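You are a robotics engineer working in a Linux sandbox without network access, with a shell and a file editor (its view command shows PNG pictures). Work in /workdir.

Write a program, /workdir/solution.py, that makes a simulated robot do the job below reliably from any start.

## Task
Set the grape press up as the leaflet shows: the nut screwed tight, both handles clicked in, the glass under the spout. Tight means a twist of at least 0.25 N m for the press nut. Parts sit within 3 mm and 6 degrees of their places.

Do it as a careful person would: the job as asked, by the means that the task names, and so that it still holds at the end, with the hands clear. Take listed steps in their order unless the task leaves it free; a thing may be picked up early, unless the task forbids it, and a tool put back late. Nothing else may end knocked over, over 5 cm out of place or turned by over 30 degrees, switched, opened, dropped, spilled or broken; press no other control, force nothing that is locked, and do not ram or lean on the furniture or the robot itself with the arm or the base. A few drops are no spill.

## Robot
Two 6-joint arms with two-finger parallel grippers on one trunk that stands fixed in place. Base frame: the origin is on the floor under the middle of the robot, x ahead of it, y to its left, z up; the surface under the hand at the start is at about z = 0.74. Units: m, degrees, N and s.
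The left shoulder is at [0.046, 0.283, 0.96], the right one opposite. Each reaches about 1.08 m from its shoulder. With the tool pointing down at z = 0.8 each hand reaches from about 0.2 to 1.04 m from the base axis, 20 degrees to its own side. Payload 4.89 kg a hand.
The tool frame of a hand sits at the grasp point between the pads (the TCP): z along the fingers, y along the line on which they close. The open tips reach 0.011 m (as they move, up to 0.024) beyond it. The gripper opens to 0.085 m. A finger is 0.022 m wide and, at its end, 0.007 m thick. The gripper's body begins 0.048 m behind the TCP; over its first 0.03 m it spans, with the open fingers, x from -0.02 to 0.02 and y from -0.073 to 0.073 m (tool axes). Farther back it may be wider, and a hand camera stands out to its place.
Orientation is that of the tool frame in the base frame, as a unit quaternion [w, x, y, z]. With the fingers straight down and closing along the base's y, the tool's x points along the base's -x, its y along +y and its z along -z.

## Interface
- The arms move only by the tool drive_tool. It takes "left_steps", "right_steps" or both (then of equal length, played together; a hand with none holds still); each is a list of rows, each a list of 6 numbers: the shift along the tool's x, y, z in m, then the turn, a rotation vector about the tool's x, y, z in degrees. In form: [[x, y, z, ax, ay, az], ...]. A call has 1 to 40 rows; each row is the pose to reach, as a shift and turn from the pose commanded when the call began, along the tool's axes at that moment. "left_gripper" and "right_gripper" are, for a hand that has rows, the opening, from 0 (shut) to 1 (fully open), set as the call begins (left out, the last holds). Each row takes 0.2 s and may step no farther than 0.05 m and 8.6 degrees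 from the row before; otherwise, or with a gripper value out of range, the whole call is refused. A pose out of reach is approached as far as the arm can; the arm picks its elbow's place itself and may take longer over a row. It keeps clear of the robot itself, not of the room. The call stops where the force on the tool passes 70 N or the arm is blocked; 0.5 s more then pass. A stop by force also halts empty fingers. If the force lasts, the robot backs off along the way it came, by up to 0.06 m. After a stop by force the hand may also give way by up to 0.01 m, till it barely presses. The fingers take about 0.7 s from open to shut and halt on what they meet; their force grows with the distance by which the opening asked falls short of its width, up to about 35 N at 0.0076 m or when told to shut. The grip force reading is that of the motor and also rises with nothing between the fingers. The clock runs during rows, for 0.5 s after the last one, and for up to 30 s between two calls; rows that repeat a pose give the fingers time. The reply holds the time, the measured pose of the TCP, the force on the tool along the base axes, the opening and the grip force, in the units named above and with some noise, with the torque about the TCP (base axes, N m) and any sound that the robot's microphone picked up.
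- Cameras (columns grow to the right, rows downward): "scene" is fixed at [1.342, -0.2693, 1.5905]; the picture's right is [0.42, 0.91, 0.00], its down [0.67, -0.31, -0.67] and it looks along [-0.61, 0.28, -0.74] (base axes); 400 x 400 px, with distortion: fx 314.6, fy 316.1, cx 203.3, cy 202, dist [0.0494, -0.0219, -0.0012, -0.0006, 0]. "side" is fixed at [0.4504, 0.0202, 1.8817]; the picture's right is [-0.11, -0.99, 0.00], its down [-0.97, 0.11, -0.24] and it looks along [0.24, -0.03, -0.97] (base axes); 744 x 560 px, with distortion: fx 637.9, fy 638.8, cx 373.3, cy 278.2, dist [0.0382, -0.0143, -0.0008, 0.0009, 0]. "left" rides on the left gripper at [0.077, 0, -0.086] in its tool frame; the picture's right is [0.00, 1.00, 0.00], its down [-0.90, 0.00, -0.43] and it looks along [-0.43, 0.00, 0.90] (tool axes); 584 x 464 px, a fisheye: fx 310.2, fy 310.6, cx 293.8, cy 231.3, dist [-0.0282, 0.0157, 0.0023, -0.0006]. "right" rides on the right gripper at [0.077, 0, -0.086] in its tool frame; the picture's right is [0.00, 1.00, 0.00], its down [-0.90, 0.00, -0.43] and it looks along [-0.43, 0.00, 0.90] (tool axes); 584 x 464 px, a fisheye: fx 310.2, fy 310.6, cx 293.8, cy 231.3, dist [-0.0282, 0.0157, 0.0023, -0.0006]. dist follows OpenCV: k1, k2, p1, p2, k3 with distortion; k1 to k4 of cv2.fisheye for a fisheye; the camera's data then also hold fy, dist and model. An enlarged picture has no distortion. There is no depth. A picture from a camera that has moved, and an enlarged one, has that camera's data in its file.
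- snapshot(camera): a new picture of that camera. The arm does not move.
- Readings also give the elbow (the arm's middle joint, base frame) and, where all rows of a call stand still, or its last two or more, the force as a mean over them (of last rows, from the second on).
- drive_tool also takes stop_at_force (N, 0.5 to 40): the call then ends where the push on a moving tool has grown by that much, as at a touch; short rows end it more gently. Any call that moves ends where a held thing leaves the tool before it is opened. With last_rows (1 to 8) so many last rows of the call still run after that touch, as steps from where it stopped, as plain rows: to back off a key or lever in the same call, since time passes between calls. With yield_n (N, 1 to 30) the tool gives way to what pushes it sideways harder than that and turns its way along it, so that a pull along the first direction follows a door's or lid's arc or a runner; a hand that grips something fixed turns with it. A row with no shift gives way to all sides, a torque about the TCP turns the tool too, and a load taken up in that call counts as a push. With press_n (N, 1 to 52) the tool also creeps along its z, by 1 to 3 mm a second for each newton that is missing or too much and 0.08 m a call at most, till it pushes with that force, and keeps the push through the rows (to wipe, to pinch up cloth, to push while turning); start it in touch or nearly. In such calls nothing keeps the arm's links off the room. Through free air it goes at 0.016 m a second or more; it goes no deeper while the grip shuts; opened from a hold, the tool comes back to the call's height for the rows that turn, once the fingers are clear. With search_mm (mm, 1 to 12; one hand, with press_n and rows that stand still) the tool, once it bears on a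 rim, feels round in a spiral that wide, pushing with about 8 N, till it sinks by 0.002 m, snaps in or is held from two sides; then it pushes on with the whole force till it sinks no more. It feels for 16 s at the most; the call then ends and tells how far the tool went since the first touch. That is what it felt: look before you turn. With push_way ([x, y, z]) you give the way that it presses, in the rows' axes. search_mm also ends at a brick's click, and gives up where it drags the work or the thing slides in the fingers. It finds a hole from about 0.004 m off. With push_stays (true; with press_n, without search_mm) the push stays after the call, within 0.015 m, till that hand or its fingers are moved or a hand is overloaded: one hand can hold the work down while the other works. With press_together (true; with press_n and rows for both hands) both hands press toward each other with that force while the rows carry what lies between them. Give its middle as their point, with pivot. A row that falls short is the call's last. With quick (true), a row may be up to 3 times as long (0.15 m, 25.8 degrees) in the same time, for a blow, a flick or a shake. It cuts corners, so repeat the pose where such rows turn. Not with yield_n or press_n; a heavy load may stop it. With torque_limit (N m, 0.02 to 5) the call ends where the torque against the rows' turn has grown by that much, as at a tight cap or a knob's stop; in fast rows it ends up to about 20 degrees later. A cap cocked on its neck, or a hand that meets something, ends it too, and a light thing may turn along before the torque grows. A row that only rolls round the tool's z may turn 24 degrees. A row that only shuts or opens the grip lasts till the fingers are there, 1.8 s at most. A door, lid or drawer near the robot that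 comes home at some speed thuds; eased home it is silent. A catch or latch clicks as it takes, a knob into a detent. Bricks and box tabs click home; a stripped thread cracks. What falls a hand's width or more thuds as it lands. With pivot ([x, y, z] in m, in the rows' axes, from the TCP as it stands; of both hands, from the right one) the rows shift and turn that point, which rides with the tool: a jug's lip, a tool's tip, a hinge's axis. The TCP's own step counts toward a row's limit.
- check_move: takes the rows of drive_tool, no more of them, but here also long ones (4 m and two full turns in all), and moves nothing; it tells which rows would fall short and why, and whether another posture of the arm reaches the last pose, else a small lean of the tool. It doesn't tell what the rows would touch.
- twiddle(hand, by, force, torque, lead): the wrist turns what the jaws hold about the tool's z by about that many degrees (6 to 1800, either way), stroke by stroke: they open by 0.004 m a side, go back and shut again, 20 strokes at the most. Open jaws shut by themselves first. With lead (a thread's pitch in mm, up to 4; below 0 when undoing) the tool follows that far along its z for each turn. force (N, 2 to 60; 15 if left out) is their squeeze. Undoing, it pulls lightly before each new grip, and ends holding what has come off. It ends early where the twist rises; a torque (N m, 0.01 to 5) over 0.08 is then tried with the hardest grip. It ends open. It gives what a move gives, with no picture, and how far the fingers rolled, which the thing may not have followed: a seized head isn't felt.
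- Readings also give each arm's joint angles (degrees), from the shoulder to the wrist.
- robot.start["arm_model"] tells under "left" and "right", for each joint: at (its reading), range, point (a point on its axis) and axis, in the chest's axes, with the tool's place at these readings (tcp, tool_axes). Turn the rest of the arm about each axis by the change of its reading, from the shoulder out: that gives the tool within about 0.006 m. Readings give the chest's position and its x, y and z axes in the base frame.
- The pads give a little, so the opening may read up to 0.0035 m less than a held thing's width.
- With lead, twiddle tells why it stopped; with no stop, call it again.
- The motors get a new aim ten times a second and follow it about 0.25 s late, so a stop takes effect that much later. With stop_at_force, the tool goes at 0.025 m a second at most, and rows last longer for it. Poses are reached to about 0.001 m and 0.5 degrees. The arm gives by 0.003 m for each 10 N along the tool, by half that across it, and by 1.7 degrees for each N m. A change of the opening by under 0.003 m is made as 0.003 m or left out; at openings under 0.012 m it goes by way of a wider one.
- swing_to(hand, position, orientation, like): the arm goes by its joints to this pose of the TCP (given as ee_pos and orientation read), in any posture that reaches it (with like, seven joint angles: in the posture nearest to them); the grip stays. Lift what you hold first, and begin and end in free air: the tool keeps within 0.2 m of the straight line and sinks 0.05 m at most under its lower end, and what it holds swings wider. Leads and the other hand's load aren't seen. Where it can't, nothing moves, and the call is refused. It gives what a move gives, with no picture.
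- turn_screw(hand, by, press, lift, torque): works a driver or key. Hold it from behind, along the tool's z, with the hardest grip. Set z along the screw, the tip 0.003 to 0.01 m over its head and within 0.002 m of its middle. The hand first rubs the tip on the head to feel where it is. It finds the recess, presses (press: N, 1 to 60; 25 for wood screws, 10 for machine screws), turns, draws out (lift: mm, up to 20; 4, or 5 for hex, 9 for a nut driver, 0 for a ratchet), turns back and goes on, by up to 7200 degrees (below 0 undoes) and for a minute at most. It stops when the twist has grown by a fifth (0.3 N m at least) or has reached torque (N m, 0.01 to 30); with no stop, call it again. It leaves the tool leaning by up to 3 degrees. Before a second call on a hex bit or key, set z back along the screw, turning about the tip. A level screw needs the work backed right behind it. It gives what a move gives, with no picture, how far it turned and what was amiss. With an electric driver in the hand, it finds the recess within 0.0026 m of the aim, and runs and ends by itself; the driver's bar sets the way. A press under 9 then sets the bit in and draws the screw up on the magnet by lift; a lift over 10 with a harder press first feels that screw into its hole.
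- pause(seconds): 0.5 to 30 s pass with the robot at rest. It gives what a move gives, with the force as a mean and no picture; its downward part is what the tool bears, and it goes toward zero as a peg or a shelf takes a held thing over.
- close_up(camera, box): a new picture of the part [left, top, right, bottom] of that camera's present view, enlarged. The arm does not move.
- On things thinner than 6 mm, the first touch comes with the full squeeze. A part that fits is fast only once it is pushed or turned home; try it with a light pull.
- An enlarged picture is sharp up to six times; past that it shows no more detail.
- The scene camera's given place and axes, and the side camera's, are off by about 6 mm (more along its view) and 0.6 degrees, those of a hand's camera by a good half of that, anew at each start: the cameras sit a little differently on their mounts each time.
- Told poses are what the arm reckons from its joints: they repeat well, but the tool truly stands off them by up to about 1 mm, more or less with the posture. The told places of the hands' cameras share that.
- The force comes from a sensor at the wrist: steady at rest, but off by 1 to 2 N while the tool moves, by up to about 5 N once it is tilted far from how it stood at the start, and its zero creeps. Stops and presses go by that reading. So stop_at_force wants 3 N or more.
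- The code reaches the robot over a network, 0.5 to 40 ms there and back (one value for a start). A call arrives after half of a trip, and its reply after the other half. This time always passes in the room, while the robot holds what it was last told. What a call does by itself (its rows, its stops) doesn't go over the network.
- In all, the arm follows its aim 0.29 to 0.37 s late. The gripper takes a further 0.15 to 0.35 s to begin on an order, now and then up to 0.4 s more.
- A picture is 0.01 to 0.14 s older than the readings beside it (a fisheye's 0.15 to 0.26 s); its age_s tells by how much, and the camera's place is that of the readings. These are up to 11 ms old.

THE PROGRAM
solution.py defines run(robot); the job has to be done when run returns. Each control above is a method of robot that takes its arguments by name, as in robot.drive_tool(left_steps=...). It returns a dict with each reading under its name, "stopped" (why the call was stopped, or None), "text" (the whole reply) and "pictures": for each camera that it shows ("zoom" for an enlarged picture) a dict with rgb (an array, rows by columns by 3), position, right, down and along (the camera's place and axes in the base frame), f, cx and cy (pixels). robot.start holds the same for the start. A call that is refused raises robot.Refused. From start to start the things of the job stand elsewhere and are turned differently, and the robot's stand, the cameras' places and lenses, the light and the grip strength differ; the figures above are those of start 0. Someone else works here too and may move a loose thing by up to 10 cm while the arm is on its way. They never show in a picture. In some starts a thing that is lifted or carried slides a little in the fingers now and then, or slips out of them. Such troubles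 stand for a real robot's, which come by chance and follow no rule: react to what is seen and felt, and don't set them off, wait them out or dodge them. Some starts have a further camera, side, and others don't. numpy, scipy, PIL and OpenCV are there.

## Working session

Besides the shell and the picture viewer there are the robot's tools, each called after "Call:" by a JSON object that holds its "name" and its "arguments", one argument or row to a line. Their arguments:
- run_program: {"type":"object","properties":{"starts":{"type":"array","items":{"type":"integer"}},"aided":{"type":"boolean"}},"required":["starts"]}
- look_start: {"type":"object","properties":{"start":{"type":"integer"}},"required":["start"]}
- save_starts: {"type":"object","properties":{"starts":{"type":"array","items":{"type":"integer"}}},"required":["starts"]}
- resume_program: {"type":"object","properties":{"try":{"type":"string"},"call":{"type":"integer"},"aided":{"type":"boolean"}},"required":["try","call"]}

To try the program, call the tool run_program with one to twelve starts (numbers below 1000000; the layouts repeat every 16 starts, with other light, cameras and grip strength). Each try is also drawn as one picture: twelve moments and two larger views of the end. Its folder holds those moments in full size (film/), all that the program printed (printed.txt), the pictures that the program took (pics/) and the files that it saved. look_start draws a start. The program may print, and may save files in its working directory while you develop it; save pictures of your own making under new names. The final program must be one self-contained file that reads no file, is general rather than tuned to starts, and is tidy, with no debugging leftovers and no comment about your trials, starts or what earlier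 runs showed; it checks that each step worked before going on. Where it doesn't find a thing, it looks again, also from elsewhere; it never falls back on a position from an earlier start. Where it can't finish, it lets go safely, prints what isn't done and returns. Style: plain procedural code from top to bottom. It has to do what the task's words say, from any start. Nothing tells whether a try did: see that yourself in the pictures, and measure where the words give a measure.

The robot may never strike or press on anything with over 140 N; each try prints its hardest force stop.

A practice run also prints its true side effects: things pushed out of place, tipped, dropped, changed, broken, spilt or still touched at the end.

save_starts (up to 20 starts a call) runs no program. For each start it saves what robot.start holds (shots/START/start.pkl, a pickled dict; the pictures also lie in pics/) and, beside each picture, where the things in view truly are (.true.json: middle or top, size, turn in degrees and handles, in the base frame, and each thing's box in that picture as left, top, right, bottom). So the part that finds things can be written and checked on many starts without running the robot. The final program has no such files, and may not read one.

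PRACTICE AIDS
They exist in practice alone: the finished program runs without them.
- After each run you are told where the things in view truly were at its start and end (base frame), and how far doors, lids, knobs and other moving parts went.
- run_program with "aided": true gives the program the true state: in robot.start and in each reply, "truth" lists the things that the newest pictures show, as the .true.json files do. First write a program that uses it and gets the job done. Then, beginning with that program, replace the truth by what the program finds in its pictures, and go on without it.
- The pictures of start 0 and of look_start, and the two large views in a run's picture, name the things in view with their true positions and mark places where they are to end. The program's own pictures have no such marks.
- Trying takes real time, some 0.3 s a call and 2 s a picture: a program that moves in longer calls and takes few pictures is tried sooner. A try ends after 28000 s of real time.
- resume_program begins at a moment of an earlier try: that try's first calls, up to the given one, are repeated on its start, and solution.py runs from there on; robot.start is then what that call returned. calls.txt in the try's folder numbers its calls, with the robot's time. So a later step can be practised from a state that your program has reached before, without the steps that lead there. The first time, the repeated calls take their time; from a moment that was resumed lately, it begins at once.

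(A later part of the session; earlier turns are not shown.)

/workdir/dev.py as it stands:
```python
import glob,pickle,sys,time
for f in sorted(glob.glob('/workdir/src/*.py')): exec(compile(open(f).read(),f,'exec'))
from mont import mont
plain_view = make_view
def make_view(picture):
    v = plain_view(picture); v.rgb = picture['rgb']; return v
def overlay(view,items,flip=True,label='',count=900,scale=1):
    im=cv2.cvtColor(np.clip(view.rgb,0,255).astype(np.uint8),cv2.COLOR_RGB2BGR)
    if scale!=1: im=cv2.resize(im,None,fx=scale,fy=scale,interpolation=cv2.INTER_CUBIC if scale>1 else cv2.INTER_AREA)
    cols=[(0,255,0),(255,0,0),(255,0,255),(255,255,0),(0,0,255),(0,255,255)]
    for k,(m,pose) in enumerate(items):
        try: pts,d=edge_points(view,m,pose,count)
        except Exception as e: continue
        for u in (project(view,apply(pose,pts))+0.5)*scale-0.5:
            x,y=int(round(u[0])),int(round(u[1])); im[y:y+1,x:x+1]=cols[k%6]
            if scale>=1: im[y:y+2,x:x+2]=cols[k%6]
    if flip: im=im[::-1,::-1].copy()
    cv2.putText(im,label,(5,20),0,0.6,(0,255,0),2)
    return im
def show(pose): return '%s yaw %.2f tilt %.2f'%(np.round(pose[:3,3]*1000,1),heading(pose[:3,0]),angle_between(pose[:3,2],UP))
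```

```bash
cd /workdir && cat src/70_hold*
```

```text
# ---------------------------------------------------------------- planning grips

TAKING_SPARE = 0.012
LEAVING_SPARE = 0.008
BACK = shift(z=-0.045)
LIFT = 0.05


def merit(arm, poses, opening, things):
    """How well the hand fits at these poses: by its least room, its ease and its roll. None if it doesn't."""
    stances = [posture(arm, pose) for pose in poses]
    ease, free = min(stance.ease for stance in stances), 0.006
    for pose in poses if ease > 0.05 else ():
        free = room(arm, pose, hand_at(opening).skin, things, free)
        if free < 0.0008:
            return None
    return -0.004 / free + 2 * min(ease, 0.6) - abs(stances[0].roll) / 300 if ease > 0.05 else None


def sight_is_free(arm, tool, things, margin):
    """Whether the things leave this margin round the first stretch of the camera's sight toward the fingers."""
    return clearance(np.linspace((tool @ arm.mount)[:3, 3], tool[:3, 3], 11)[:7], things, margin) >= margin


def levelling(tool, width):
    """A small turn about the finger tips that brings the line on which they close nearer to level."""
    angle = np.clip(np.degrees(np.arctan(-tool[2, 1] / tool[2, 2])), -15, 15)
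    return shift(z=tip_reach(width) - 0.005) @ spin(x=angle) @ shift(z=0.005 - tip_reach(width))


def holds(arm, part, pose, grips, spare, offsets=(LIFT * UP,), askew=False):
    """The grips with which the hand fits round the part at this pose and at these offsets from it, each with
    its merit and the fingers' opening, for each of the poses that are the same to the part; the best first.
    With askew, the fingers may come at a leaning part a little askew and turn it into line as they close."""
    things, found = obstacles(arm, part), []
    if len(part.kind.alike) > 2 and angle_between(pose[:3, 2], UP) > 2:
        level = unit(np.cross(UP, pose[:3, 2]))
        pose = frame(pose[:3, 3], np.array([np.cross(level, pose[:3, 2]), level, pose[:3, 2]]).T)
    for grip, alike in product(grips, part.kind.alike):
        square = pose @ alike @ grip.pose
        ways = [(np.eye(4), spare, 0, things), (np.eye(4), spare / 2, 2, things)] if square[2, 2] < -0.2 else []
        if ways and askew and 0.12 < abs(square[2, 1]) < 0.6:
            ways.append((levelling(square, grip.width), spare, 3, things + [part]))
        for skew, gap, fine, around in ways:
            tool = square @ skew
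            poses = [tool, tool @ shift(z=-0.02), tool @ BACK] + [shift(*offset) @ tool for offset in offsets]
            worth = merit(arm, poses, grip.width + gap, around)
            if worth is not None:
                worth -= fine + grip.cost + 3 * part.tried.count(grip) + (not sight_is_free(arm, tool, things, 0.025))
                found.append(Record(grip=grip, pose=pose @ alike, skew=skew, opening=grip.width + gap, merit=worth))
                break
    return sorted(found, key=lambda hold: -hold.merit)


def way_out(job, part):
    """The offsets by which a part is lifted; from under the tray or the spout it is drawn outward first."""
    skin, outward = apply(part.pose, part.model.skin), unit((centre_of(part) - job.press.pose[:3, 3]) * (1, 1, 0))
    for way in np.outer((0, 0.015, 0.03, 0.05), outward) if not lies_on_press(job, part) else ():
        if all(clearance(skin + way + height * UP, [job.press], 3 * MM) > 2 * MM for height in (0.02, 0.035, LIFT)):
            return [way + 4 * MM * UP] * bool(way.any()) + [way + LIFT * UP]
    return [LIFT * UP]


def ways_to_take(arm, part):
    return holds(arm, part, part.pose, part.kind.grips, TAKING_SPARE, way_out(arm.job, part), askew=True)


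def before(hold):
    """The tool's pose from which the fingers advance to a hold."""
    return hold.pose @ hold.grip.pose @ hold.skew @ BACK


def fingertip_poses(arm, point, away, offsets, things):
    """Poses that lay the tips of the shut fingers on a point from above, if need be slanting in the level
    direction away, and that are free at these offsets too; the best first."""
    found = []
    for slant, roll in product((0, 12, 24, 36), range(-120, 121, 20)):
        way = unit(np.tan(np.radians(slant)) * unit(away) - UP)
        tool = rolled(arm, point - way * tip_reach(0), way, roll)
        worth = merit(arm, [shift(*offset) @ tool for offset in [0.002 * UP, *offsets]], 0, things)
        if worth is not None:
            found.append((worth - slant / 12, tool))
    return [tool for _, tool in sorted(found, key=lambda pair: -pair[0])]


def best_per_grip(found):
    return {hold.grip: hold for hold in found[::-1]}


def plans_between(starts, ends):
    """Pairs of holds with the same grip, the best first."""
    ends = best_per_grip(ends)
    plans = [(start, ends[start.grip]) for start in starts if start.grip in ends]
    return sorted(plans, key=lambda plan: -plan[0].merit - plan[1].merit)


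def standing_things(arm, part):
    return [thing for thing in obstacles(arm, part) if thing.model not in (TABLE, BOARD)]


def free_spots(arm, part):
    """The freest spots of the arm's parts board."""
    job, things = arm.job, standing_things(arm, part)
    boards = [board for board in job.boards if board.pose is not None and (board.pose - job.press.pose)[1, 3] * arm.side > 0]
    spots = [apply(board.pose, (x, y, BOARD_HEIGHT)) for board in boards
             for x in np.linspace(-0.085, 0.085, 5) for y in np.linspace(-0.07, 0.07, 5)]
    return sorted(spots, key=lambda spot: -clearance(spot + np.outer((0.01, 0.05, 0.1), UP), things, 0.13))[:4]


def free_places(arm, part):
    """Poses in which the part could be put down on the freest spots."""
    things, poses = standing_things(arm, part), []
    for spot, yaw in product(free_spots(arm, part), range(0, 360, 45)):
        axes = turn((0, 0, yaw)) @ turn((*part.kind.rests[0][:2], 0))
        pose = frame(spot - axes @ part.model.middle * (1, 1, 0) - (part.model.corners @ axes[2]).min() * UP, axes)
        if clearance(apply(pose, part.model.skin), things, 0.011) > 0.01:
            poses.append(pose)
    return poses


def plans_aside(arm, part, starts, ends=None):
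    """Plans that put the part on the board; if ends are given, so that it can be taken there for one of them."""
    choices = []
    for pose in free_places(arm, part):
        plans = plans_between(starts, holds(arm, part, pose, best_per_grip(starts), LEAVING_SPARE))
        onward = plans
        if plans and ends:
            onward = plans_between(holds(arm, part, pose, best_per_grip(ends), TAKING_SPARE), ends)
        if onward:
            choices.append((sum(hold.merit for hold in plans[0] + onward[0]), plans))
        if len(choices) == 6:
            break
    return max(choices, key=lambda choice: choice[0], default=(0, []))[1]


def hands_apart(first, second):
    """Whether two hands, each a tool's pose and an opening, can come and go without touching."""
    hands = [Record(model=hand_at(first[1]), pose=first[0] @ shift(z=-way)) for way in (0, 0.02, 0.045)]
    return all(clearance(apply(second[0] @ shift(z=-way), hand_at(second[1]).skin), hands, 0.004) > 0.003
               for way in (0, 0.02, 0.045))


def meetings(giver, part, given, wanted):
    """Poses of a part in the air at which both arms can hold it, at these poses in its frame; the best first."""
    job, taker = giver.job, other_arm(giver)
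    across = unit(given[:3, 2] - wanted[:3, 2])
    normal = unit(np.cross(across, given[:3, 2] + wanted[:3, 2] - 0.25 * given[:3, 0] - 0.15 * wanted[:3, 0]))
    level = np.array([-giver.side * Y, -UP, giver.side * X]).T @ np.array([across, np.cross(normal, across), normal])
    choices = []
    for x, y, z, yaw, lean in product((0.55, 0.67), (0.28, -0.28), (0.2, 0.27, 0.34), range(-60, 61, 20), (0, 25, 50, -25)):
        axes = turn((0, 0, yaw)) @ turn((0, -lean, 0)) @ level
        pose = frame((x, job.press.pose[1, 3] + y, TABLE_HEIGHT + z) - axes @ part.model.middle, axes)
        tools = ((giver, pose @ given), (taker, pose @ wanted), (giver, pose @ given @ BACK), (taker, pose @ wanted @ BACK))
        ease = min(posture(arm, tool).ease for arm, tool in tools)
        if ease > 0.2 and all(tool[2, 2] < 0.2 for _, tool in tools):
            choices.append((min(ease, 0.7) - 3 * z - abs(lean) / 250 - max(tool[2, 2] for _, tool in tools) / 2, pose))
    things = obstacles(giver, part)[:-1]
    free = (pose for _, pose in sorted(choices, key=lambda choice: -choice[0])
            if link_room(posture(giver, pose @ given), posture(taker, pose @ wanted)) > 0.03
            and all(stance_room(posture(arm, tool), tool, hand_at(FULLY_OPEN).skin[::3], things, 0.04) > 0.03
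                    for arm, tool in ((giver, pose @ given), (taker, pose @ wanted))))
    return list(islice(free, 3))


def plans_across(giver, part, starts, ends):
    """Plans by which the other arm gets the part from the giver's hand, held as one of the ends needs it."""
    plans = []
    pairs = product(best_per_grip(starts).values(), best_per_grip(ends).values(), part.kind.alike)
    for start, end, alike in sorted(pairs, key=lambda pair: -pair[0].merit - pair[1].merit):
        given, wanted = start.grip.pose, alike @ end.grip.pose
        opening = end.grip.width + TAKING_SPARE
        if angle_between(given[:3, 2], wanted[:3, 2]) > 60 and hands_apart((given, start.opening), (wanted, opening)):
            for pose in meetings(giver, part, given, wanted):
                plans.append((start, end, pose, changed(end, pose=pose @ alike, opening=opening)))
        if len(plans) > 8:
            break
    return plans


# ---------------------------------------------------------------- taking and putting down

def let_go(arm, opening):
    """Open the fingers and draw them back."""
    arm.held = None
    drive(arm, [arm.aim] * 3, opening)
    glide(arm, straight(arm.aim, arm.aim @ BACK, 0.015))


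def seize(arm, part, hold, views=()):
    """Look at the part once more from close by, and close the fingers on it."""
    grip, part.pose = hold.grip, hold.pose
    part.tried.append(grip)
    print("hold", round(hold.merit, 2), round(grip.cost, 2), round(hold.opening - grip.width, 3), turn_vector(hold.skew[:3, :3]).round()[0], grip.pose[:3].round(3).tolist())
    go_to(arm, before(hold), hold.opening)
    last = [look(arm, centre_of(part), part.model.radius + 0.01)]
    spread = (5, 5, 5, 5, 5, 5) if views else (0.7, 0.7, 0.7, 1, 1, 1)
    views = screened(arm.job, [*views, *last, *last], part)
    pose = fit_pose(views, part.model, part.pose, 0.002, spread)
    borne = support(views[-1:], part.model, pose, slack=2.5)
    print("before taking", step_text(pose, part.pose), round(borne, 2))
    if borne < 0.7 * part.kind.least:
        lose(part)
        raise RuntimeError(f"the {part.kind.name} has moved")
    if len(part.kind.alike) > 2:
        pose[:3, :3] = swing(part.pose[:3, 2], pose[:3, 2]) @ part.pose[:3, :3]
    part.pose = grounded(arm.job, part, pose)
    goal = part.pose @ grip.pose @ hold.skew
    blocked = feel(arm, goal @ shift(z=2.5 * MM * grip.shallow), 5, 0.004) and np.linalg.norm((arm.aim - goal)[:3, 3]) > 0.003
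    short = (inverse(arm.aim) @ goal)[2, 3]
    if not blocked:
        drive(arm, [arm.aim] * 4, 0)
    print("grip", arm.opening, round(short * 1000, 1), reading(arm, "gripper_force"), reading(arm, "wrist_force"))
    if blocked or not -0.004 < arm.opening - grip.width < 0.003:
        let_go(arm, hold.opening)
        raise RuntimeError(f"the fingers didn't get round the {part.kind.name}")
    arm.held, arm.grip, arm.grasp = part, grip, shift(z=short) @ inverse(grip.pose)
    part.tried.remove(grip)


def set_down(arm):
    """Lower the held part as it hangs until it touches, and let it go."""
    part = arm.held
    feel(arm, raised(arm.aim, TABLE_HEIGHT + 0.02 - arm.aim[2, 3]), 3, 0.003)
    let_go(arm, arm.opening + LEAVING_SPARE)
    lose(part)


def take(arm, part, plans, views):
    """Seize the part and lift it, by the first plan to which there is a way; returns that plan."""
    plan = next((plan for plan in plans[:8] if route(arm, before(plan[0]), plan[0].opening)), plans[0])
    seize(arm, part, plan[0], views)
    part.source, lifts = centre_of(part), [shift(*offset) @ arm.aim for offset in way_out(arm.job, part)]
    if any(feel(arm, pose, 12, 0.005) for pose in lifts) or not check_hold(arm):
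        part.tried.append(arm.grip)
        set_down(arm)
        raise RuntimeError(f"the {part.kind.name} doesn't lift well")
    return plan


def check_hold(arm):
    """See how the held part sits in the fingers, and whether it has slid; returns whether it could be made out."""
    part, start, borne = arm.held, arm.grasp, 0
    if not sight_is_free(arm, arm.aim, obstacles(arm), 0.008):
        return True
    view = look(arm, centre_of(part), part.model.radius + 0.01)
    own = [changed(view, camera=arm.mount @ arm.correction, screens=hand_at(arm.opening).screens)]
    text = []
    for span in (0.3, 4, 10):
        grasp = fit_pose(own, part.model, start, max(span, 1.5) * MM, (span, 0.3, span, 0.3, 2 * span, 1))
        better = support(own, part.model, grasp, slack=2.5)
        text += [step_text(grasp, start), round(better, 2)]
        if better > max(1.5 * borne, 0.65 * part.kind.least):
            arm.grasp, borne = grasp, better
            text.append("SLID" * (span > 1))
        if borne > 0.6:
            break
    print("in hand", *text)
    part.pose = view.tool @ arm.grasp
    return borne > 0


def put_down(arm, pose, opening):
    """Put the held part down at this pose."""
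    part = arm.held
    go_to(arm, raised(pose, LIFT) @ inverse(arm.grasp))
    check_hold(arm)
    glide(arm, straight(arm.aim, raised(pose, LIFT) @ inverse(arm.grasp), 0.01))
    if not feel(arm, raised(pose, 0.01) @ inverse(arm.grasp), 5, 0.004):
        feel(arm, raised(arm.aim, -0.03), 3, 0.001)
    let_go(arm, opening)
    print("put down", part.kind.name, show(part.pose))


def put_aside(arm):
    """Put the held part on a free spot of the board: in its usual way of lying if that can be done, else as it hangs."""
    part = arm.held
    if check_hold(arm):
        if plans := plans_aside(arm, part, [Record(grip=changed(arm.grip, pose=inverse(arm.grasp)), merit=0)]):
            return put_down(arm, plans[0][1].pose, arm.grip.width + LEAVING_SPARE)
    travel(arm, raised(arm.aim, LIFT))
    for spot in [*free_spots(arm, part), part.source]:
        if travel(arm, rolled(arm, np.r_[spot[:2], arm.aim[2, 3]], -UP, posture(arm, arm.aim).roll)):
            return set_down(arm)
    raise RuntimeError(f"there is no place for the {part.kind.name}")


def clear_away(job, part):
    """Take a part off the press and put it on a board."""
    for arm in sorted(job.arms, key=lambda arm: np.linalg.norm(centre_of(part) - arm.base)):
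        park(other_arm(arm))
        if plans := plans_aside(arm, part, ways_to_take(arm, part)):
            part.seat = None
            end = take(arm, part, plans, ())[1]
            put_down(arm, end.pose, end.opening)
            return search_press(arm)
    raise RuntimeError(f"the {part.kind.name} can't be taken off the press")


def hand_over(giver, part, plans, views):
    """Take the part with one arm and pass it to the other; returns the hold that it is to end in."""
    taker, start = other_arm(giver), take(giver, part, plans, views)[0]
    for _, end, pose, hold in [plan for plan in plans if plan[0] is start]:
        if travel(giver, pose @ inverse(giver.grasp)) and route(taker, before(hold), hold.opening) and check_hold(giver):
            seize(taker, part, changed(hold, pose=part.pose @ inverse(pose) @ hold.pose))
            let_go(giver, start.opening)
            park(giver)
            return end
    part.tried.append(start.grip)
    raise RuntimeError(f"the hands can't meet to turn the {part.kind.name} over")


def drag(arm, part):
    """Lay the finger tips on a part that the fingers don't fit round, and draw it into the open."""
    things, skin, centre = obstacles(arm, part), apply(part.pose, part.model.skin), centre_of(part)
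    top = np.r_[centre[:2], skin[np.linalg.norm((skin - centre)[:, :2], axis=1) < 0.012, 2].max()]
    inward = unit(np.r_[arm.job.press.pose[:2, 3] + (0, 0.28 * arm.side), centre[2]] - centre)
    standing = standing_things(arm, part)
    ways = [turn((0, 0, angle)) @ (0.045 * X) for angle in range(0, 360, 30)]
    for way in sorted(ways, key=lambda way: -clearance(top + way + np.outer((0.03, 0.1), UP), standing, 0.1) - 0.3 * way @ inward):
        tools = fingertip_poses(arm, top, -way, [0.03 * UP, way], things)
        if tools and all(clearance(skin + share * way + 3 * MM * UP, things, MM) > 0 for share in (0.3, 0.6, 1)):
            print("drag", part.kind.name, way.round(3), show(tools[0]))
            go_to(arm, raised(tools[0], 0.03), 0)
            if feel(arm, raised(tools[0], -0.008), 3):
                press_down(arm, straight(arm.aim, shift(*way) @ arm.aim, 0.003), 4)
            glide(arm, straight(arm.aim, raised(arm.aim, 0.03), 0.01))
            return lose(part)


def fetch(job, seat):
    """Take a part for this seat; if need be, put it down elsewhere first or pass it from hand to hand.
    Returns the arm that has it and the hold that it is to end in."""
    offsets = seat.way @ job.press.pose[:3, :3].T
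    for _ in range(4):
        part, near, views = locate(job, seat.kind)
        starts, ends = {}, {}
        for arm in (near, other_arm(near)):
            park(other_arm(arm))
            ends[arm] = holds(arm, part, job.press.pose @ goal_of(job, seat), part.kind.grips, LEAVING_SPARE, offsets)
            starts[arm] = ways_to_take(arm, part)
            print("holds", arm.name, len(starts[arm]), len(ends[arm]))
            if plans := plans_between(starts[arm], ends[arm]):
                return arm, take(arm, part, plans, views)[1]
        for arm in starts:
            if plans := ends[arm] and plans_aside(arm, part, starts[arm], ends[arm]):
                park(other_arm(arm))
                end = take(arm, part, plans, views)[1]
                put_down(arm, end.pose, end.opening)
                break
            if plans := plans_across(arm, part, starts[arm], ends[other_arm(arm)]):
                park(other_arm(arm))
                return other_arm(arm), hand_over(arm, part, plans, views)
        else:
            if None in part.tried and any(ends.values()):
                park(other_arm(near))
                drag(near, part)
            part.tried.append(None)
    raise RuntimeError(f"there is no way to hold the {seat.kind.name}")


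# ---------------------------------------------------------------- mounting

PROBES = np.array([(0, 0), (1, 0), (-1, 0), (0, 1), (0, -1), (2, 0), (-2, 0), (1, 1), (-1, -1), (1, -1), (-1, 1)]) * 1.1 * MM


def seat_tool(arm, goal, offset=(0, 0, 0)):
    """The tool's pose with the held part at goal, shifted by offset; both in the press's frame."""
    return arm.job.press.pose @ shift(*offset) @ goal @ inverse(arm.grasp)


def height_over(arm, goal):
    return (on_press(arm.job, arm.held) - goal)[2, 3]


def check_seat(arm, goal):
    """Look at the held part, then at the press round goal; returns whether the press could be made out."""
    job = arm.job
    if not check_hold(arm):
        raise RuntimeError(f"the {arm.held.kind.name} doesn't sit well in the fingers")
    view = look(arm, apply(job.press.pose, goal[:3, 3] * (0.7, 0.7, 0.8)), 0.1)
    return refit_press(job, [view], 0.003, [part for part in job.parts if part.seat])


def bring(arm, seat, goal):
    """Carry the held part along the seat's way in, looking at both ends of it; returns whether that way was free."""
    go_to(arm, seat_tool(arm, goal, seat.way[0]))
    if not check_seat(arm, goal):
        sight_press(arm)
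        go_to(arm, seat_tool(arm, goal, seat.way[0]))
        check_hold(arm)
    if any(feel(arm, seat_tool(arm, goal, offset), 6, 0.006) for offset in seat.way[1:]):
        return False
    check_seat(arm, goal)
    return not feel(arm, seat_tool(arm, goal, seat.way[-1]), 6)


def settle(arm, seat, goal):
    """Lower the held part into its seat; where it lands on a rim, lift it and try a little to the side.
    Returns whether it is in."""
    for number, probe in enumerate(PROBES):
        tool = seat_tool(arm, goal @ shift(*probe), seat.way[-1] * (1, 1, 0))
        if number:
            glide(arm, [raised(arm.aim, 3 * MM), raised(tool, height_over(arm, goal) + 3 * MM)])
        feel(arm, raised(tool, -seat.slack), 4, 0.001)
        print("touch", round(height_over(arm, goal) * 1000, 1), reading(arm, "wrist_force"))
        if height_over(arm, goal) < seat.slack:
            return True
    return False


def slide_in(arm, goal):
    """Slide the held part, which stands on the press's base, to its goal; less far if it rides up there."""
    level = height_over(arm, goal)
    for short in (0, 2 * MM):
        glide(arm, [raised(arm.aim, MM)])
        feel(arm, raised(seat_tool(arm, goal, (short, 0, 0)), height_over(arm, goal)), 3, 0.001)
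        feel(arm, raised(arm.aim, -4 * MM), 3, 0.001)
        print("slid", show(on_press(arm.job, arm.held)), round(level * 1000, 1), reading(arm, "wrist_force"))
        if height_over(arm, goal) < level + 0.8 * MM:
            return


def mount(job, seat):
    """Fetch a part and set it in its seat; returns the arm that did."""
    arm, hold = fetch(job, seat)
    part, goal = arm.held, inverse(job.press.pose) @ hold.pose
    for _ in range(2):
        if bring(arm, seat, goal) and settle(arm, seat, goal):
            if seat.way[-1][0]:
                slide_in(arm, goal)
            let_go(arm, hold.opening)
            part.seat, part.fast, part.proven, part.tried = seat, False, False, []
            return arm
        glide(arm, straight(arm.aim, raised(arm.aim, max(seat.way[-1][2] - height_over(arm, goal), 0.005)), 0.005))
    part.tried.append(hold.grip)
    raise RuntimeError(f"the {part.kind.name} doesn't go in")
```

```bash
cd /workdir && cat src/80_steps*
```

```text
# ---------------------------------------------------------------- checking the work

def occupant(job, seat):
    return next((part for part in job.parts if part.seat is seat), None)


def layer(job, number):
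    return [seat for seat in job.seats if seat.layer == number]


def column(job, number):
    """The seats of a layer; in the stack, with all those beneath it."""
    return [seat for seat in job.seats if seat.layer == number or 0 < seat.layer < number <= NUT_LAYER]


def upright(pose, place):
    """The upright pose over a place, with this pose's height and heading."""
    return frame((*place[:2], pose[2, 3]), turn((0, 0, heading(pose[:3, 0]))))


def place_of(job, seat):
    """Where a seat is on the press; those of the handles go with the nut."""
    if seat.kind is HANDLE_KIND:
        return upright(on_press(job, job.nut), (0, 0)) @ seat.pose
    return seat.pose


def goal_of(job, seat):
    """Where a part is best brought: a block goes with the layer that its notches are to straddle."""
    if seat.kind is not BLOCK_KIND:
        return place_of(job, seat)
    drift = np.mean([(on_press(job, occupant(job, lower)) - lower.pose)[:3, 3] for lower in layer(job, seat.layer - 1)], 0)
    return seat.pose @ shift(drift @ seat.pose[:3, 0])


def sits_well(job, part):
    """Whether a part is near its place; the first tries at a seat are held to a closer measure."""
    seat, pose = part.seat, on_press(job, part)
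    place = place_of(job, seat)
    gap = apply(pose, part.model.middle) - apply(place, part.model.middle)
    gap[2] -= np.clip(gap[2], -seat.travel, 0)
    angle = angle_between(pose[:3, 2], UP)
    if part.kind in (GRATE_KIND, HALF_KIND, BLOCK_KIND):
        angle = min(np.degrees(np.linalg.norm(difference(pose @ alike, place)[3:])) for alike in part.kind.alike)
    print("SITS", part.kind.name, (gap * 1000).round(1), round(angle, 1))
    strictness = 0.75 if seat.misses < 2 and not part.proven else 1
    return np.linalg.norm(gap) < 3 * MM * strictness and angle < 6 * strictness


def inspect(arm, seats):
    """Look at the parts in these seats; those that aren't in place count as loose again. Returns whether all are."""
    job = arm.job
    parts = [occupant(job, seat) for seat in seats if occupant(job, seat)]
    covered = [part for part in parts if part.kind is HALF_KIND and part.proven and len(parts) > 4]
    headings = [spin(z=angle) for angle in range(12, 180, 12)]
    shifts = [shift(x, y) for x, y in product((-0.012, 0, 0.012), repeat=2) if x or y]
    for count in (2, 4) if parts else ():
        views = close_views(arm, parts[-1], (30, 45), count, 0.085)
        refit_press(job, views, 0.002)
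        seen = [part for part in parts[::-1]
                if refit(job, views, part, headings if part is job.nut else () if part.proven else part.kind.twins)
                or count > 2 and part not in covered and refit(job, views, part, shifts)]
        good = [part for part in parts if (sits_well(job, part) if part in seen else part in covered)]
        if good == parts:
            break
    for part in parts:
        part.proven = part in good
        if not part.proven:
            print("The", part.kind.name, "isn't in its place.")
            part.seat.misses += 1
            part.seat = None
            if part not in seen:
                lose(part)
    return all(part.seat for part in parts)


def audit(arm):
    """Check the press and what is mounted on it, but for a stack that the nut has closed."""
    job = arm.job
    sight_press(arm)
    search_press(arm)
    for number in (HANDLE_LAYER if job.closed else NUT_LAYER, 0, HANDLE_LAYER + 1):
        if not inspect(arm, column(job, number)):
            search_press(arm)


# ---------------------------------------------------------------- the nut and the handles

THREAD_PITCH = 0.0017
NUT_HOME = 0.2037
NUT_TORQUE = 0.42


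def twist(arm, angle, **options):
    """Turn the tool and the nut clockwise about the spindle; returns whether that was stopped."""
    start, axis, nut = arm.aim, arm.job.press.pose, arm.job.nut
    count = int(angle / 6) + 1
    poses = [axis @ spin(z=-angle * (k + 1) / count) @ inverse(axis) @ start for k in range(count)]
    stopped = drive(arm, poses + poses[-1:] * 2, **options)
    turned = (heading(start[:3, 1]) - heading(arm.aim[:3, 1]) + 90) % 360 - 90
    nut.pose = nut.pose @ spin(z=-turned)
    nut.pose[2, 3] = max(nut.pose[2, 3] - THREAD_PITCH * turned / 360, axis[2, 3] + NUT_HOME)
    return stopped is not None


def grip_nut(arm):
    """Grip the nut's hub with the wrist wound back; returns what the torque reads with free fingers."""
    job, grip = arm.job, NUT_KIND.grips[0]
    job.nut.pose = upright(job.nut.pose, job.press.pose[:3, 3])
    tool = min((job.nut.pose @ alike @ grip.pose for alike in NUT_KIND.alike),
               key=lambda tool: abs(posture(arm, tool).roll + 75))
    go_to(arm, raised(tool, 0.03), grip.width + TAKING_SPARE)
    if feel(arm, tool, 6, 0.004) and (arm.aim - tool)[2, 3] > 0.004:
        raise RuntimeError("the fingers didn't get round the nut")
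    zero = reading(arm, "torque")[2]
    drive(arm, [arm.aim] * 4, 0)
    return zero


def tighten(arm, nut):
    """Screw the nut down stroke by stroke, and turn on in small steps until it takes the full twist."""
    arm.job.closed = True
    for _ in range(24):
        zero, felt = grip_nut(arm), 0
        stopped = twist(arm, min(180, 160 - posture(arm, arm.aim).roll), press_n=3, torque_limit=0.15)
        print("stroke", arm.opening, round(posture(arm, arm.aim).roll), show(on_press(arm.job, nut)), reading(arm, "torque"), reading(arm, "wrist_force"))
        for _ in range(15 if stopped else 0):
            if felt > NUT_TORQUE or posture(arm, arm.aim).roll > 165:
                break
            twist(arm, 4)
            felt = reading(arm, "torque")[2] - zero
            print("fine", round(felt, 2), reading(arm, "wrist_force"))
        drive(arm, [arm.aim] * 3, arm.opening + TAKING_SPARE)
        glide(arm, straight(arm.aim, raised(arm.aim, 0.03), 0.015))
        if felt > NUT_TORQUE:
            break
    if not inspect(arm, [nut.seat]) or felt < NUT_TORQUE or on_press(arm.job, nut)[2, 3] > NUT_HOME + 2.5 * MM:
        raise RuntimeError("the nut isn't tight")


def click(arm, handle):
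    """Press the handle home with the tips of the shut fingers."""
    job = arm.job
    top = apply(job.press.pose @ place_of(job, handle.seat), (0, 0, HANDLE.corners[:, 2].max()))
    tools = fingertip_poses(arm, top, (top - arm.base) * (1, 1, 0), [0.03 * UP], obstacles(arm, handle))
    if not tools:
        raise RuntimeError("the handle is out of reach")
    tool = tools[0]
    go_to(arm, raised(tool, 0.03), 0)
    if not feel(arm, raised(tool, -0.004), 4, 0.002):
        raise RuntimeError("the handle isn't to be felt")
    print("top", ((arm.aim - tool)[:3, 3] * 1000).round(1))
    for force in (20, 27, 34):
        press_down(arm, [arm.aim] * 6, force)
        print("push", force, ((arm.aim - tool)[:3, 3] * 1000).round(1), reading(arm, "wrist_force"))
        if snapped := "snap" in job.reply["text"]:
            break
    sunk = (arm.aim - tool)[2, 3] < 0.5 * MM
    glide(arm, straight(arm.aim, raised(tool, 0.04), 0.01))
    if not (inspect(arm, layer(job, HANDLE_LAYER)) and (snapped or sunk)):
        raise RuntimeError("the handle hasn't clicked in")


# ---------------------------------------------------------------- the job

NUT_LAYER = 5
HANDLE_LAYER = 6


def make_seat(number, kind, place, yaw, way, slack=3, travel=0, fasten=None):
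    """A place for a part, and the offsets by which the part gets there, in the press's frame (mm).
    It may come to rest within slack of that height, and goes down by travel as it is fastened."""
    return Record(layer=number, kind=kind, pose=frame(np.array(place) * MM, turn((0, 0, yaw))), way=np.array(way) * MM,
                  slack=slack * MM, travel=travel * MM, fasten=fasten, misses=0)


def leaflet_steps():
    """The seats in the leaflet's order."""
    return [make_seat(0, GRATE_KIND, (92.5, 0, 78.3), 0, [(25, 0, 155), (5, 0, 60), (0, 0, 23)], 6),
            *[make_seat(1, HALF_KIND, (0, 0, 130), 90 - 90 * side,
                        [(0, 14 * side, 110), (0, 14 * side, 30), (0, 0, 22)], 4) for side in BOTH],
            *[make_seat(2, BLOCK_KIND, (27 * side, 0, 162), 90, [(0, 0, 80), (0, 0, 12)]) for side in BOTH],
            *[make_seat(3, BLOCK_KIND, (0, 27 * side, 174.2), 0, [(0, 0, 68), (0, 0, 12)]) for side in BOTH],
            make_seat(4, PLATE_KIND, (0, 0, 183.6), 0, [(0, 0, 70), (0, 0, 48)]),
            make_seat(5, NUT_KIND, (0, 0, 214), 0, [(0, 0, 40), (0, 0, 18)], 4, 11, tighten),
            *[make_seat(6, HANDLE_KIND, (48 * side, 0, 37), 0, [(0, 0, 45), (0, 0, 19)], 4, 1, click) for side in BOTH],
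            make_seat(7, GLASS_KIND, (133, 0, 14), 0, [(22, 0, 60), (12, 0, 6)])]


def make_thing(kind):
    """A thing whose place isn't known yet. A part has a seat once it is mounted, is proven once it has been
    seen there, and is fast once it is screwed down or clicked in."""
    return Record(kind=kind, model=kind.model, pose=None, last_seen=None, source=None, tried=[],
                  seat=None, proven=False, fast=False)


def make_job(robot):
    job = Record(robot=robot, reply=robot.start, seats=leaflet_steps(), doubts=[], surveyed=False, closed=False)
    job.press, job.leaflet, *job.boards = map(make_thing, (PRESS_KIND, LEAFLET_KIND, BOARD_KIND, BOARD_KIND))
    job.fixtures = [make_thing(kind) for kind in (HOLDER_KIND, STAND_KIND, STAND_KIND)]
    job.parts = [make_thing(kind) for kind in PART_KINDS for _ in range(kind.count)]
    table = Record(kind=None, model=TABLE, pose=shift(z=TABLE_HEIGHT))
    job.things = [table, job.press, job.leaflet, *job.boards, *job.fixtures, *job.parts]
    job.grate, job.nut, job.holder = (next(thing for thing in job.things if thing.kind is kind)
                                      for kind in (GRATE_KIND, NUT_KIND, HOLDER_KIND))
    job.arms = [make_arm(job, name) for name in ("left", "right")]
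    return job


def get_bearings(job):
    """Calibrate the cameras and find everything on the table."""
    for arm in job.arms:
        arm.correction = np.eye(4)
        park(arm)
    find_press(job.arms[0])
    sights, views = find_leaflet(job), []
    for arm in job.arms:
        views += survey(arm, NEAR_PLACES)
        park(arm)
    for arm in job.arms:
        calibrate(arm)
        park(arm)
    for view in sights + views:
        view.camera = view.camera @ view.arm.correction
    if sights:
        job.leaflet.pose = best_fit(sights, LEAFLET_KIND, job.leaflet.pose, 0.012).pose
        print("refound leaflet", show(job.leaflet.pose))
    find_parts(job, views, SEARCH_ORDER[:5])
    find_boards(job, views)
    find_parts(job, views)
    job.grate.pose = job.holder.pose
    if any(part.pose is None for part in job.parts):
        search_table(job)
    job.surveyed = True


def open_seats(job):
    """The seats whose parts are missing or not yet fastened."""
    return [seat for seat in job.seats if not occupant(job, seat) or seat.fasten and not occupant(job, seat).fast]


def working_arm(job):
    """The arm that is nearer to the press; the other one is sent out of its way."""
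    arm = min(job.arms, key=lambda arm: np.linalg.norm((arm.aim - job.press.pose)[:2, 3]))
    park(other_arm(arm))
    return arm


def in_the_way(job, seat):
    """The parts that have to come off the press before this seat is filled, the topmost first."""
    parts = [part for part in job.parts if part.pose is not None and lies_on_press(job, part)
             and (not part.seat or 0 < seat.layer < part.seat.layer)]
    if [part.kind for part in parts] == [seat.kind] and not parts[0].seat and all(part.pose is not None for part in job.parts):
        return []
    return sorted(parts, key=lambda part: -centre_of(part)[2])


def fill(job, seat):
    """Do the next thing that this seat needs."""
    part = occupant(job, seat)
    if part:
        arm = min(job.arms, key=lambda arm: np.linalg.norm(centre_of(part) - arm.base))
        park(other_arm(arm))
        seat.fasten(arm, part)
        part.fast = True
    elif cover := in_the_way(job, seat):
        clear_away(job, cover[0])
    elif not inspect(mount(job, seat), column(job, seat.layer)):
        raise RuntimeError("a part has to be set again")


def recover(job):
    """After a setback: empty the hands and, if one of them was at the press, check what stands there."""
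    arm = working_arm(job)
    at_press = np.linalg.norm((arm.aim - job.press.pose)[:2, 3]) < 0.2
    for each in job.arms:
        if each.held:
            put_aside(each)
    for seat, part in product(open_seats(job)[:1], job.parts):
        place = job.press.pose @ place_of(job, seat)
        if (part.kind is seat.kind and part.pose is None and part.last_seen is not None and not occupant(job, seat)
                and np.linalg.norm((part.last_seen - place[:3, 3])[:2]) < 0.05):
            part.pose, part.seat, part.proven, part.fast = place, seat, False, False
    if at_press:
        audit(arm)


def withdraw(job):
    """Put down what is still held and take the hands away."""
    for arm in job.arms:
        try:
            if arm.held:
                set_down(arm)
            park(arm)
        except (RuntimeError, job.robot.Refused) as setback:
            print("Setback:", setback)


def work(job):
    setbacks, shaken, checked = Counter(), False, False
    while max(setbacks.values(), default=0) < 8 and not checked:
        try:
            if not job.surveyed:
                get_bearings(job)
                freeze(job, "bearings")
            elif shaken:
                recover(job)
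            elif open_seats(job):
                fill(job, open_seats(job)[0])
                freeze(job, "open%d" % len(open_seats(job)))
            else:
                audit(working_arm(job))
                checked = not open_seats(job)
            shaken = False
        except (RuntimeError, ValueError, LookupError, job.robot.Refused) as setback:
            print("Setback:", setback)
            setbacks[len(open_seats(job))] += 1
            shaken = True
            freeze(job, "setback%d" % setbacks.total())
    withdraw(job)
    for seat in open_seats(job):
        print("Not done: the", seat.kind.name, "isn't in its place.")
```

```bash
cd /workdir && cp -r src src_ctx9 && cat x_dev.py x_s1.py off.py d17.py ed.py lg.py build.py; ls runs | tail -30
```

```text
import pickle, base64, zlib, time, traceback, io, types
np.set_printoptions(suppress=True, linewidth=200)
def show(pose): return '%s yaw %.1f tilt %.1f' % (np.round(pose[:3, 3] * 1000, 1), heading(pose[:3, 0]), angle_between(pose[:3, 2], UP))
def step_text(a, b): return '[%s]' % ' '.join('%.1f' % v for v in difference(a, b) * [1000, 1000, 1000, 57, 57, 57])
ALL_KINDS = {k.name: k for k in (PRESS_KIND, LEAFLET_KIND, BOARD_KIND) + SEARCH_ORDER}
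DEV = Record(cap=1000, calls=0, pics=[], states={}, last_truth=None, t0=time.time())

say = print
LOG = open('log.txt', 'w')
def print(*a): say(*a, file=LOG, flush=True)

class Proxy:
    def __init__(self, robot):
        self.real = robot; self.start = robot.start; self.Refused = robot.Refused
    def __getattr__(self, name):
        def call(**k):
            if DEV.calls > DEV.cap: raise OSError('call cap')
            r = getattr(self.real, name)(**k); DEV.calls += 1
            extra = [l for l in r['text'].split('\n') if not l.startswith(('left_', 'right_', 'chest', 'time', 'truth', 'stopped')) and 'joints allow' not in l]
            if name == 'close_up':
                DEV.last_truth = r.get('truth')
            elif r.get('stopped') and 'as was asked' not in r['stopped'] or extra:
                print('   [%d %s: %s | %s]' % (DEV.calls, name, (r.get('stopped') or '').split('; the commanded')[0], extra))
            return r
        return call

plain_view = make_view
def make_view(picture):
    v = plain_view(picture); v.rgb = picture['rgb']; return v

plain_look = look
def look(arm, *a):
    v = plain_look(arm, *a); job = arm.job
    DEV.pics.append(dict(call=DEV.calls, jpg=cv2.imencode('.jpg', vars(v).pop('rgb'), [cv2.IMWRITE_JPEG_QUALITY, 98, cv2.IMWRITE_JPEG_SAMPLING_FACTOR, cv2.IMWRITE_JPEG_SAMPLING_FACTOR_444])[1], camera=v.camera, f=v.f, centre=v.centre, tool=v.tool, hand=arm.name, mount=arm.mount,
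                         opening=arm.opening, truth=DEV.last_truth, held=arm.held.kind.name if arm.held else None, grasp=arm.grasp,
                         things=[(t.kind.name, t.pose) for t in job.things if t.kind and t.pose is not None]))
    note = ''
    if arm.held and DEV.last_truth:
        pose = v.tool @ arm.grasp; c = apply(pose, arm.held.model.middle)
        t = min(DEV.last_truth, key=lambda t: np.linalg.norm(c - t['centre']))
        note = 'TRUE held off (tool axes) %s tilt %s (thought %.0f)' % (((t['centre'] - c) @ v.tool[:3, :3] * 1000).round(1), t['tilt'], angle_between(pose[:3, 2], UP))
    print('   (pic %d call %d t=%.0f)' % (len(DEV.pics) - 1, DEV.calls, job.reply['time']), note)
    return v

def registry():
    reg = {n: v for n, v in globals().items() if n.isupper() and n != 'DEV' and isinstance(v, Record) or isinstance(v, types.FunctionType)}
    reg['Record'] = Record
    for k in PART_KINDS: reg.update({'%s/%d' % (k.name, i): g for i, g in enumerate(k.grips)})
    return reg

def freeze(job, label):
    if label.startswith('setback') and 'RuntimeError' not in traceback.format_exc(): print(traceback.format_exc())
    names = {id(v): n for n, v in registry().items()}; names[id(job.robot)] = 'robot'
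    f = io.BytesIO(); p = pickle.Pickler(f); p.persistent_id = lambda o: names.get(id(o))
    reply, job.reply = job.reply, {k: v for k, v in job.reply.items() if k not in ('pictures', 'truth')}
    p.dump(job); job.reply = reply
    while label in DEV.states: label += 'x'
    DEV.states[label] = dict(calls=DEV.calls, job=f.getvalue()); print('== STATE', label, 'call', DEV.calls, 't', job.reply['time'], 'real', round(time.time() - DEV.t0), 'cpu', round(time.process_time()))
    pickle.dump(DEV.states, open('states.pkl', 'wb'))

def thaw(robot, st):
    reg = registry(); reg['robot'] = robot
    u = pickle.Unpickler(io.BytesIO(st['job'])); u.persistent_load = reg.__getitem__
    DEV.calls = st['calls']
    return u.load()

def run(robot):
    robot = Proxy(robot)
    try:
        job = thaw(robot, pickle.loads(zlib.decompress(base64.b64decode(STATE)))) if STATE else make_job(robot)
        script(job)
        say('open', len(open_seats(job)))
    except Exception:
        print(traceback.format_exc()); say(traceback.format_exc()[-120:]); freeze(job, 'crash')
    finally:
        pickle.dump(DEV.pics, open('pics.pkl', 'wb'))
def final_truth(job):
    pic = job.robot.start['pictures']['scene']; h, w = pic['rgb'].shape[:2]
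    T = job.robot.close_up(camera='scene', box=[0, 0, w - 1, h - 1]).get('truth')
    if not T: return
    press = [t for t in T if t['name'] == 'grape press'][0]
    believed = job.press.pose; c = apply(believed, (0.035, 0, 0))
    print('FINAL press believed-true', ((c - press['centre'])[:2] * 1000).round(1), round((heading(believed[:3, 0]) - press['yaw'] + 180) % 360 - 180, 1))
    for t in sorted(T, key=lambda t: t['centre'][2]):
        if t is not press and 'board' != t['name'][-5:] or 'half' in t['name']:
            print('FINAL %-18s' % t['name'], (apply(inverse(believed), t['centre']) * 1000).round(1), 'yaw', round((t['yaw'] - heading(believed[:3, 0]) + 180) % 360 - 180), 'tilt', t['tilt'])

def script(job):
    work(job)
    final_truth(job)
import sys,pickle,time,glob
for f in sorted(glob.glob('/workdir/src/*.py')): exec(compile(open(f).read(),f,'exec'))
exec(open('/workdir/x_dev.py').read().replace("open('log.txt', 'w')","sys.stdout"))
def state(run,label): return thaw(Record(start=None),pickle.load(open(f'/workdir/runs/{run}/states.pkl','rb'))[label])
import resource
from off import *
import pv
def V(p):
    v=make_view(dict(rgb=cv2.imdecode(p['jpg'],1),right=p['camera'][:3,0],down=p['camera'][:3,1],along=p['camera'][:3,2],position=p['camera'][:3,3],f=p['f'],cx=p['centre'][0],cy=p['centre'][1]))
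    v.screens=apply(p['tool'],gripper(round(p['opening']/MM)).screens);return v
plain=best_fit
def best_fit(*a):
    f=plain(*a);print('   ',show(f.pose),round(f.support,2),round(evidence(a[0],LEAFLET,f.pose)));return f
for r in sys.argv[1:]:
    job=state(r,'bearings');P=pv.pics(r)
    c,y={1:((1.014,0.168,0),-89),2:((.984,.238,0),-90),6:((1.021,.278,0),-93),7:((1.074,.136,0),-99),9:((.958,.083,0),-90),13:((.928,.303,0),-93)}[int(r.split('start')[1])%16];T=dict(centre=c,yaw=y)
    t0=time.process_time();print(r,'true',(np.array(T['centre'])-turn((0,0,T['yaw']+90))@(0.0955,0,0)).round(3),T['yaw']+90)
    find_leaflet(job,[V(p) for p in P[1:5]]);print(time.process_time()-t0,resource.getrusage(0).ru_maxrss//1024)
def full(p): return p if '/' in p or '.' in p else f'/workdir/src/{p}.py'
def sub(path, a, b, n=1):
    path=full(path); s=open(path).read(); assert s.count(a)>=1, (path,a); open(path,'w').write(s.replace(a,b) if n==0 else s.replace(a,b,n))
def cut(path, start, end, new):
    """replace from start up to (not including) end; end None = to the end of the file"""
    path=full(path); s=open(path).read(); i=s.index(start); j=len(s) if end is None else s.index(end,i+1); open(path,'w').write(s[:i]+new+s[j:])
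import sys,re
for r in sys.argv[1:]:
    L=open(f'runs/{r}/log.txt').read().split('\n');print('=====',r)
    pic=''
    for l in L:
        m=re.match(r'   \(pic (\d+)',l)
        if m: pic=m.group(1)
        if l.startswith(('Setback','The ','Not done','Traceback','put down','search','HARNESS','found on')) or 'SLID' in l or 'Error' in l or 'heard' in l and 'snap' not in l: print(pic,l[:170])
    print(([l for l in L if l.startswith('== STATE')] or ['no state'])[-1])
"""build.py [tail files] [run_dir:label]"""
import sys,glob,pickle,zlib,base64
s=''.join(open(f).read().rstrip('\n')+'\n\n\n' for f in sorted(glob.glob('/workdir/src/*.py')))
state=None
for f in sys.argv[1:]:
    if ':' in f:
        d,l=f.split(':');st=pickle.load(open(f'/workdir/runs/{d}/states.pkl','rb'))[l];print('resume at call',st['calls'])
        state=base64.b64encode(zlib.compress(pickle.dumps(st))).decode()
    else: s+=open(f).read().rstrip('\n')+'\n\n\n'
if len(sys.argv)>1: s+='STATE = %r\n'%state
open('/workdir/solution.py','w').write(s.rstrip('\n')+'\n')
025_start1
025_start13
025_start2
025_start6
025_start7
025_start9
026_start100
026_start101
026_start102
026_start103
026_start104
026_start105
026_start106
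026_start107
026_start108
026_start109
026_start110
026_start111
027_start112
027_start113
027_start114
027_start115
027_start116
027_start117
027_start118
027_start119
027_start120
027_start121
027_start122
027_start124
```

```bash
cd /workdir && cat pv.py; head -30 runs/027_start116/log.txt; python pv.py 027_start116 1 2 3 4 +raw; grep -h "found leaflet" runs/02[67]*/log.txt
```

```text
"""pv.py run pic... : pictures of a run with the program's belief (just after the picture) drawn in"""
from dev import *
np.set_printoptions(suppress=True,linewidth=200)
KINDS={k.name:k for k in (PRESS_KIND, LEAFLET_KIND, BOARD_KIND) + SEARCH_ORDER}
def pics(run): return pickle.load(open(f'/workdir/runs/{run}/pics.pkl','rb'))
def view(p):
    v=make_view(dict(rgb=cv2.imdecode(p['jpg'],1),right=p['camera'][:3,0],down=p['camera'][:3,1],along=p['camera'][:3,2],position=p['camera'][:3,3],f=p['f'],cx=p['centre'][0],cy=p['centre'][1]))
    v.tool=p['tool'];v.screens=apply(v.tool,gripper(round(p['opening']/MM)).screens);v.p=p
    return v
if __name__=='__main__':
    P=pics(sys.argv[1]);ims=[]
    args=[a for a in sys.argv[2:] if a[0]!='+'];raw='+raw' in sys.argv
    for i in map(int,args):
        v=view(P[i]);things=P[min(i+1,len(P)-1) if '+next' in sys.argv else i]['things']
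        ims.append(overlay(v,[] if raw else [(FINE_PRESS if n=='press' else KINDS[n].model,pose) for n,pose in things if n not in('parts board',)],label=str(i),count=500))
    n=len(ims);mont(ims,'v/a.png',2 if n<=4 else 3 if n<=9 else 4,1 if n<=4 else 0.7 if n<=9 else 0.5)
   (pic 0 call 4 t=10) 
found press [779.1  36.3 740.2] yaw -90.0 tilt 0.0 0.62
   (pic 1 call 6 t=12) 
   (pic 2 call 8 t=15) 
   (pic 3 call 11 t=22) 
   (pic 4 call 13 t=24) 
found leaflet [686.5 202.2 739.5] yaw 0.2 tilt 0.1 0.27
   (pic 5 call 16 t=33) 
   (pic 6 call 18 t=35) 
   (pic 7 call 20 t=37) 
   (pic 8 call 22 t=40) 
   (pic 9 call 24 t=42) 
   (pic 10 call 26 t=44) 
   (pic 11 call 29 t=50) 
   (pic 12 call 31 t=52) 
   (pic 13 call 33 t=54) 
   (pic 14 call 35 t=56) 
   (pic 15 call 37 t=58) 
   (pic 16 call 39 t=60) 
   (pic 17 call 42 t=67) 
found press [778.8  36.2 740.1] yaw -90.1 tilt 0.0 0.62
   (pic 18 call 44 t=71) 
   (pic 19 call 46 t=72) 
   (pic 20 call 48 t=75) 
   (pic 21 call 50 t=81) 
   (pic 22 call 52 t=83) 
   (pic 23 call 55 t=91) 
calibration left [0.6  0.65 0.6  0.65 0.63 0.65]
   (pic 24 call 58 t=100) 
found press [775.9  28.9 739.3] yaw -90.2 tilt 0.0 0.54
found leaflet [965.6  90.1 739.1] yaw 0.9 tilt 0.4 0.57
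refound leaflet [972.5  88.3 741.5] yaw 1.5 tilt 0.5
found leaflet [925.4 124.2 740.3] yaw -0.3 tilt 0.1 0.7
refound leaflet [926.2 124.4 741.9] yaw -1.4 tilt 0.3
found leaflet [926.7 281.5 740. ] yaw -3.5 tilt 0.2 0.63
refound leaflet [926.  282.8 742.4] yaw -3.6 tilt 0.4
found leaflet [977.6 144.4 739.8] yaw -9.0 tilt 0.3 0.72
refound leaflet [980.6 149.  741.7] yaw -8.8 tilt 0.6
found leaflet [926.8 224.9 741.9] yaw -5.0 tilt 0.2 0.73
refound leaflet [929.  222.  741.9] yaw -4.1 tilt 0.5
found leaflet [873.9  78.2 737.9] yaw -0.3 tilt 0.1 0.67
refound leaflet [866.2  83.6 738.9] yaw -0.8 tilt 0.1
found leaflet [931.5 139.  738.4] yaw -3.3 tilt 0.2 0.64
refound leaflet [923.6 132.7 740.9] yaw -2.0 tilt 0.7
found leaflet [838.  246.3 737.5] yaw 8.3 tilt 0.1 0.62
refound leaflet [839.7 248.8 739.5] yaw 7.4 tilt 0.1
found leaflet [934.3  62.3 739.4] yaw -9.0 tilt 0.3 0.6
refound leaflet [925.9  57.3 742.4] yaw -7.6 tilt 0.7
found leaflet [834.8 310.3 738.5] yaw -4.3 tilt 0.3 0.68
refound leaflet [835.6 308.4 739.4] yaw -4.0 tilt 0.5
found leaflet [872.7  52.1 744.7] yaw 0.3 tilt 0.1 0.62
refound leaflet [870.6  50.  743.6] yaw 0.5 tilt 0.3
found leaflet [835.5  87.4 738.9] yaw 1.4 tilt 0.2 0.67
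refound leaflet [835.1  85.2 739.2] yaw 2.4 tilt 0.2
found leaflet [985.9 214.5 741.7] yaw -4.5 tilt 0.2 0.67
refound leaflet [981.3 211.2 741.7] yaw -4.2 tilt 0.3
found leaflet [927.8 161.7 739.3] yaw 1.5 tilt 0.8 0.75
refound leaflet [919.1 165.7 741.6] yaw 1.5 tilt 1.0
found leaflet [890.  241.9 740.5] yaw -0.7 tilt 0.2 0.6
refound leaflet [887.  241.8 743.2] yaw -0.8 tilt 0.3
found leaflet [825.5 293.1 740.2] yaw -2.4 tilt 0.5 0.72
refound leaflet [824.2 296.9 740.1] yaw -1.9 tilt 0.5
found leaflet [686.5 202.2 739.5] yaw 0.2 tilt 0.1 0.27
refound leaflet [688.2 207.  742.3] yaw 0.2 tilt 0.5
found leaflet [929.9 128.8 740. ] yaw -2.4 tilt 0.2 0.65
refound leaflet [928.2 124.3 742.5] yaw -1.1 tilt 0.6
found leaflet [929.1 282.2 739. ] yaw -3.5 tilt 0.2 0.72
refound leaflet [926.8 283.2 741.8] yaw -3.3 tilt 0.5
found leaflet [979.3 151.8 739.5] yaw -8.8 tilt 0.4 0.7
refound leaflet [979.6 149.5 741.2] yaw -8.5 tilt 0.7
found leaflet [928.4 217.5 738. ] yaw -3.9 tilt 0.3 0.64
refound leaflet [928.3 221.9 741.4] yaw -4.3 tilt 0.6
found leaflet [861.8  80.5 743.6] yaw -0.4 tilt 0.3 0.69
refound leaflet [860.3  81.4 745.9] yaw -0.1 tilt 0.4
found leaflet [915.3 130.6 742.9] yaw -1.8 tilt 0.1 0.69
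refound leaflet [921.2 133.5 742.3] yaw -2.3 tilt 0.4
found leaflet [930.8  60.3 739. ] yaw -8.8 tilt 0.4 0.58
refound leaflet [924.8  57.1 741.8] yaw -7.6 tilt 0.6
```

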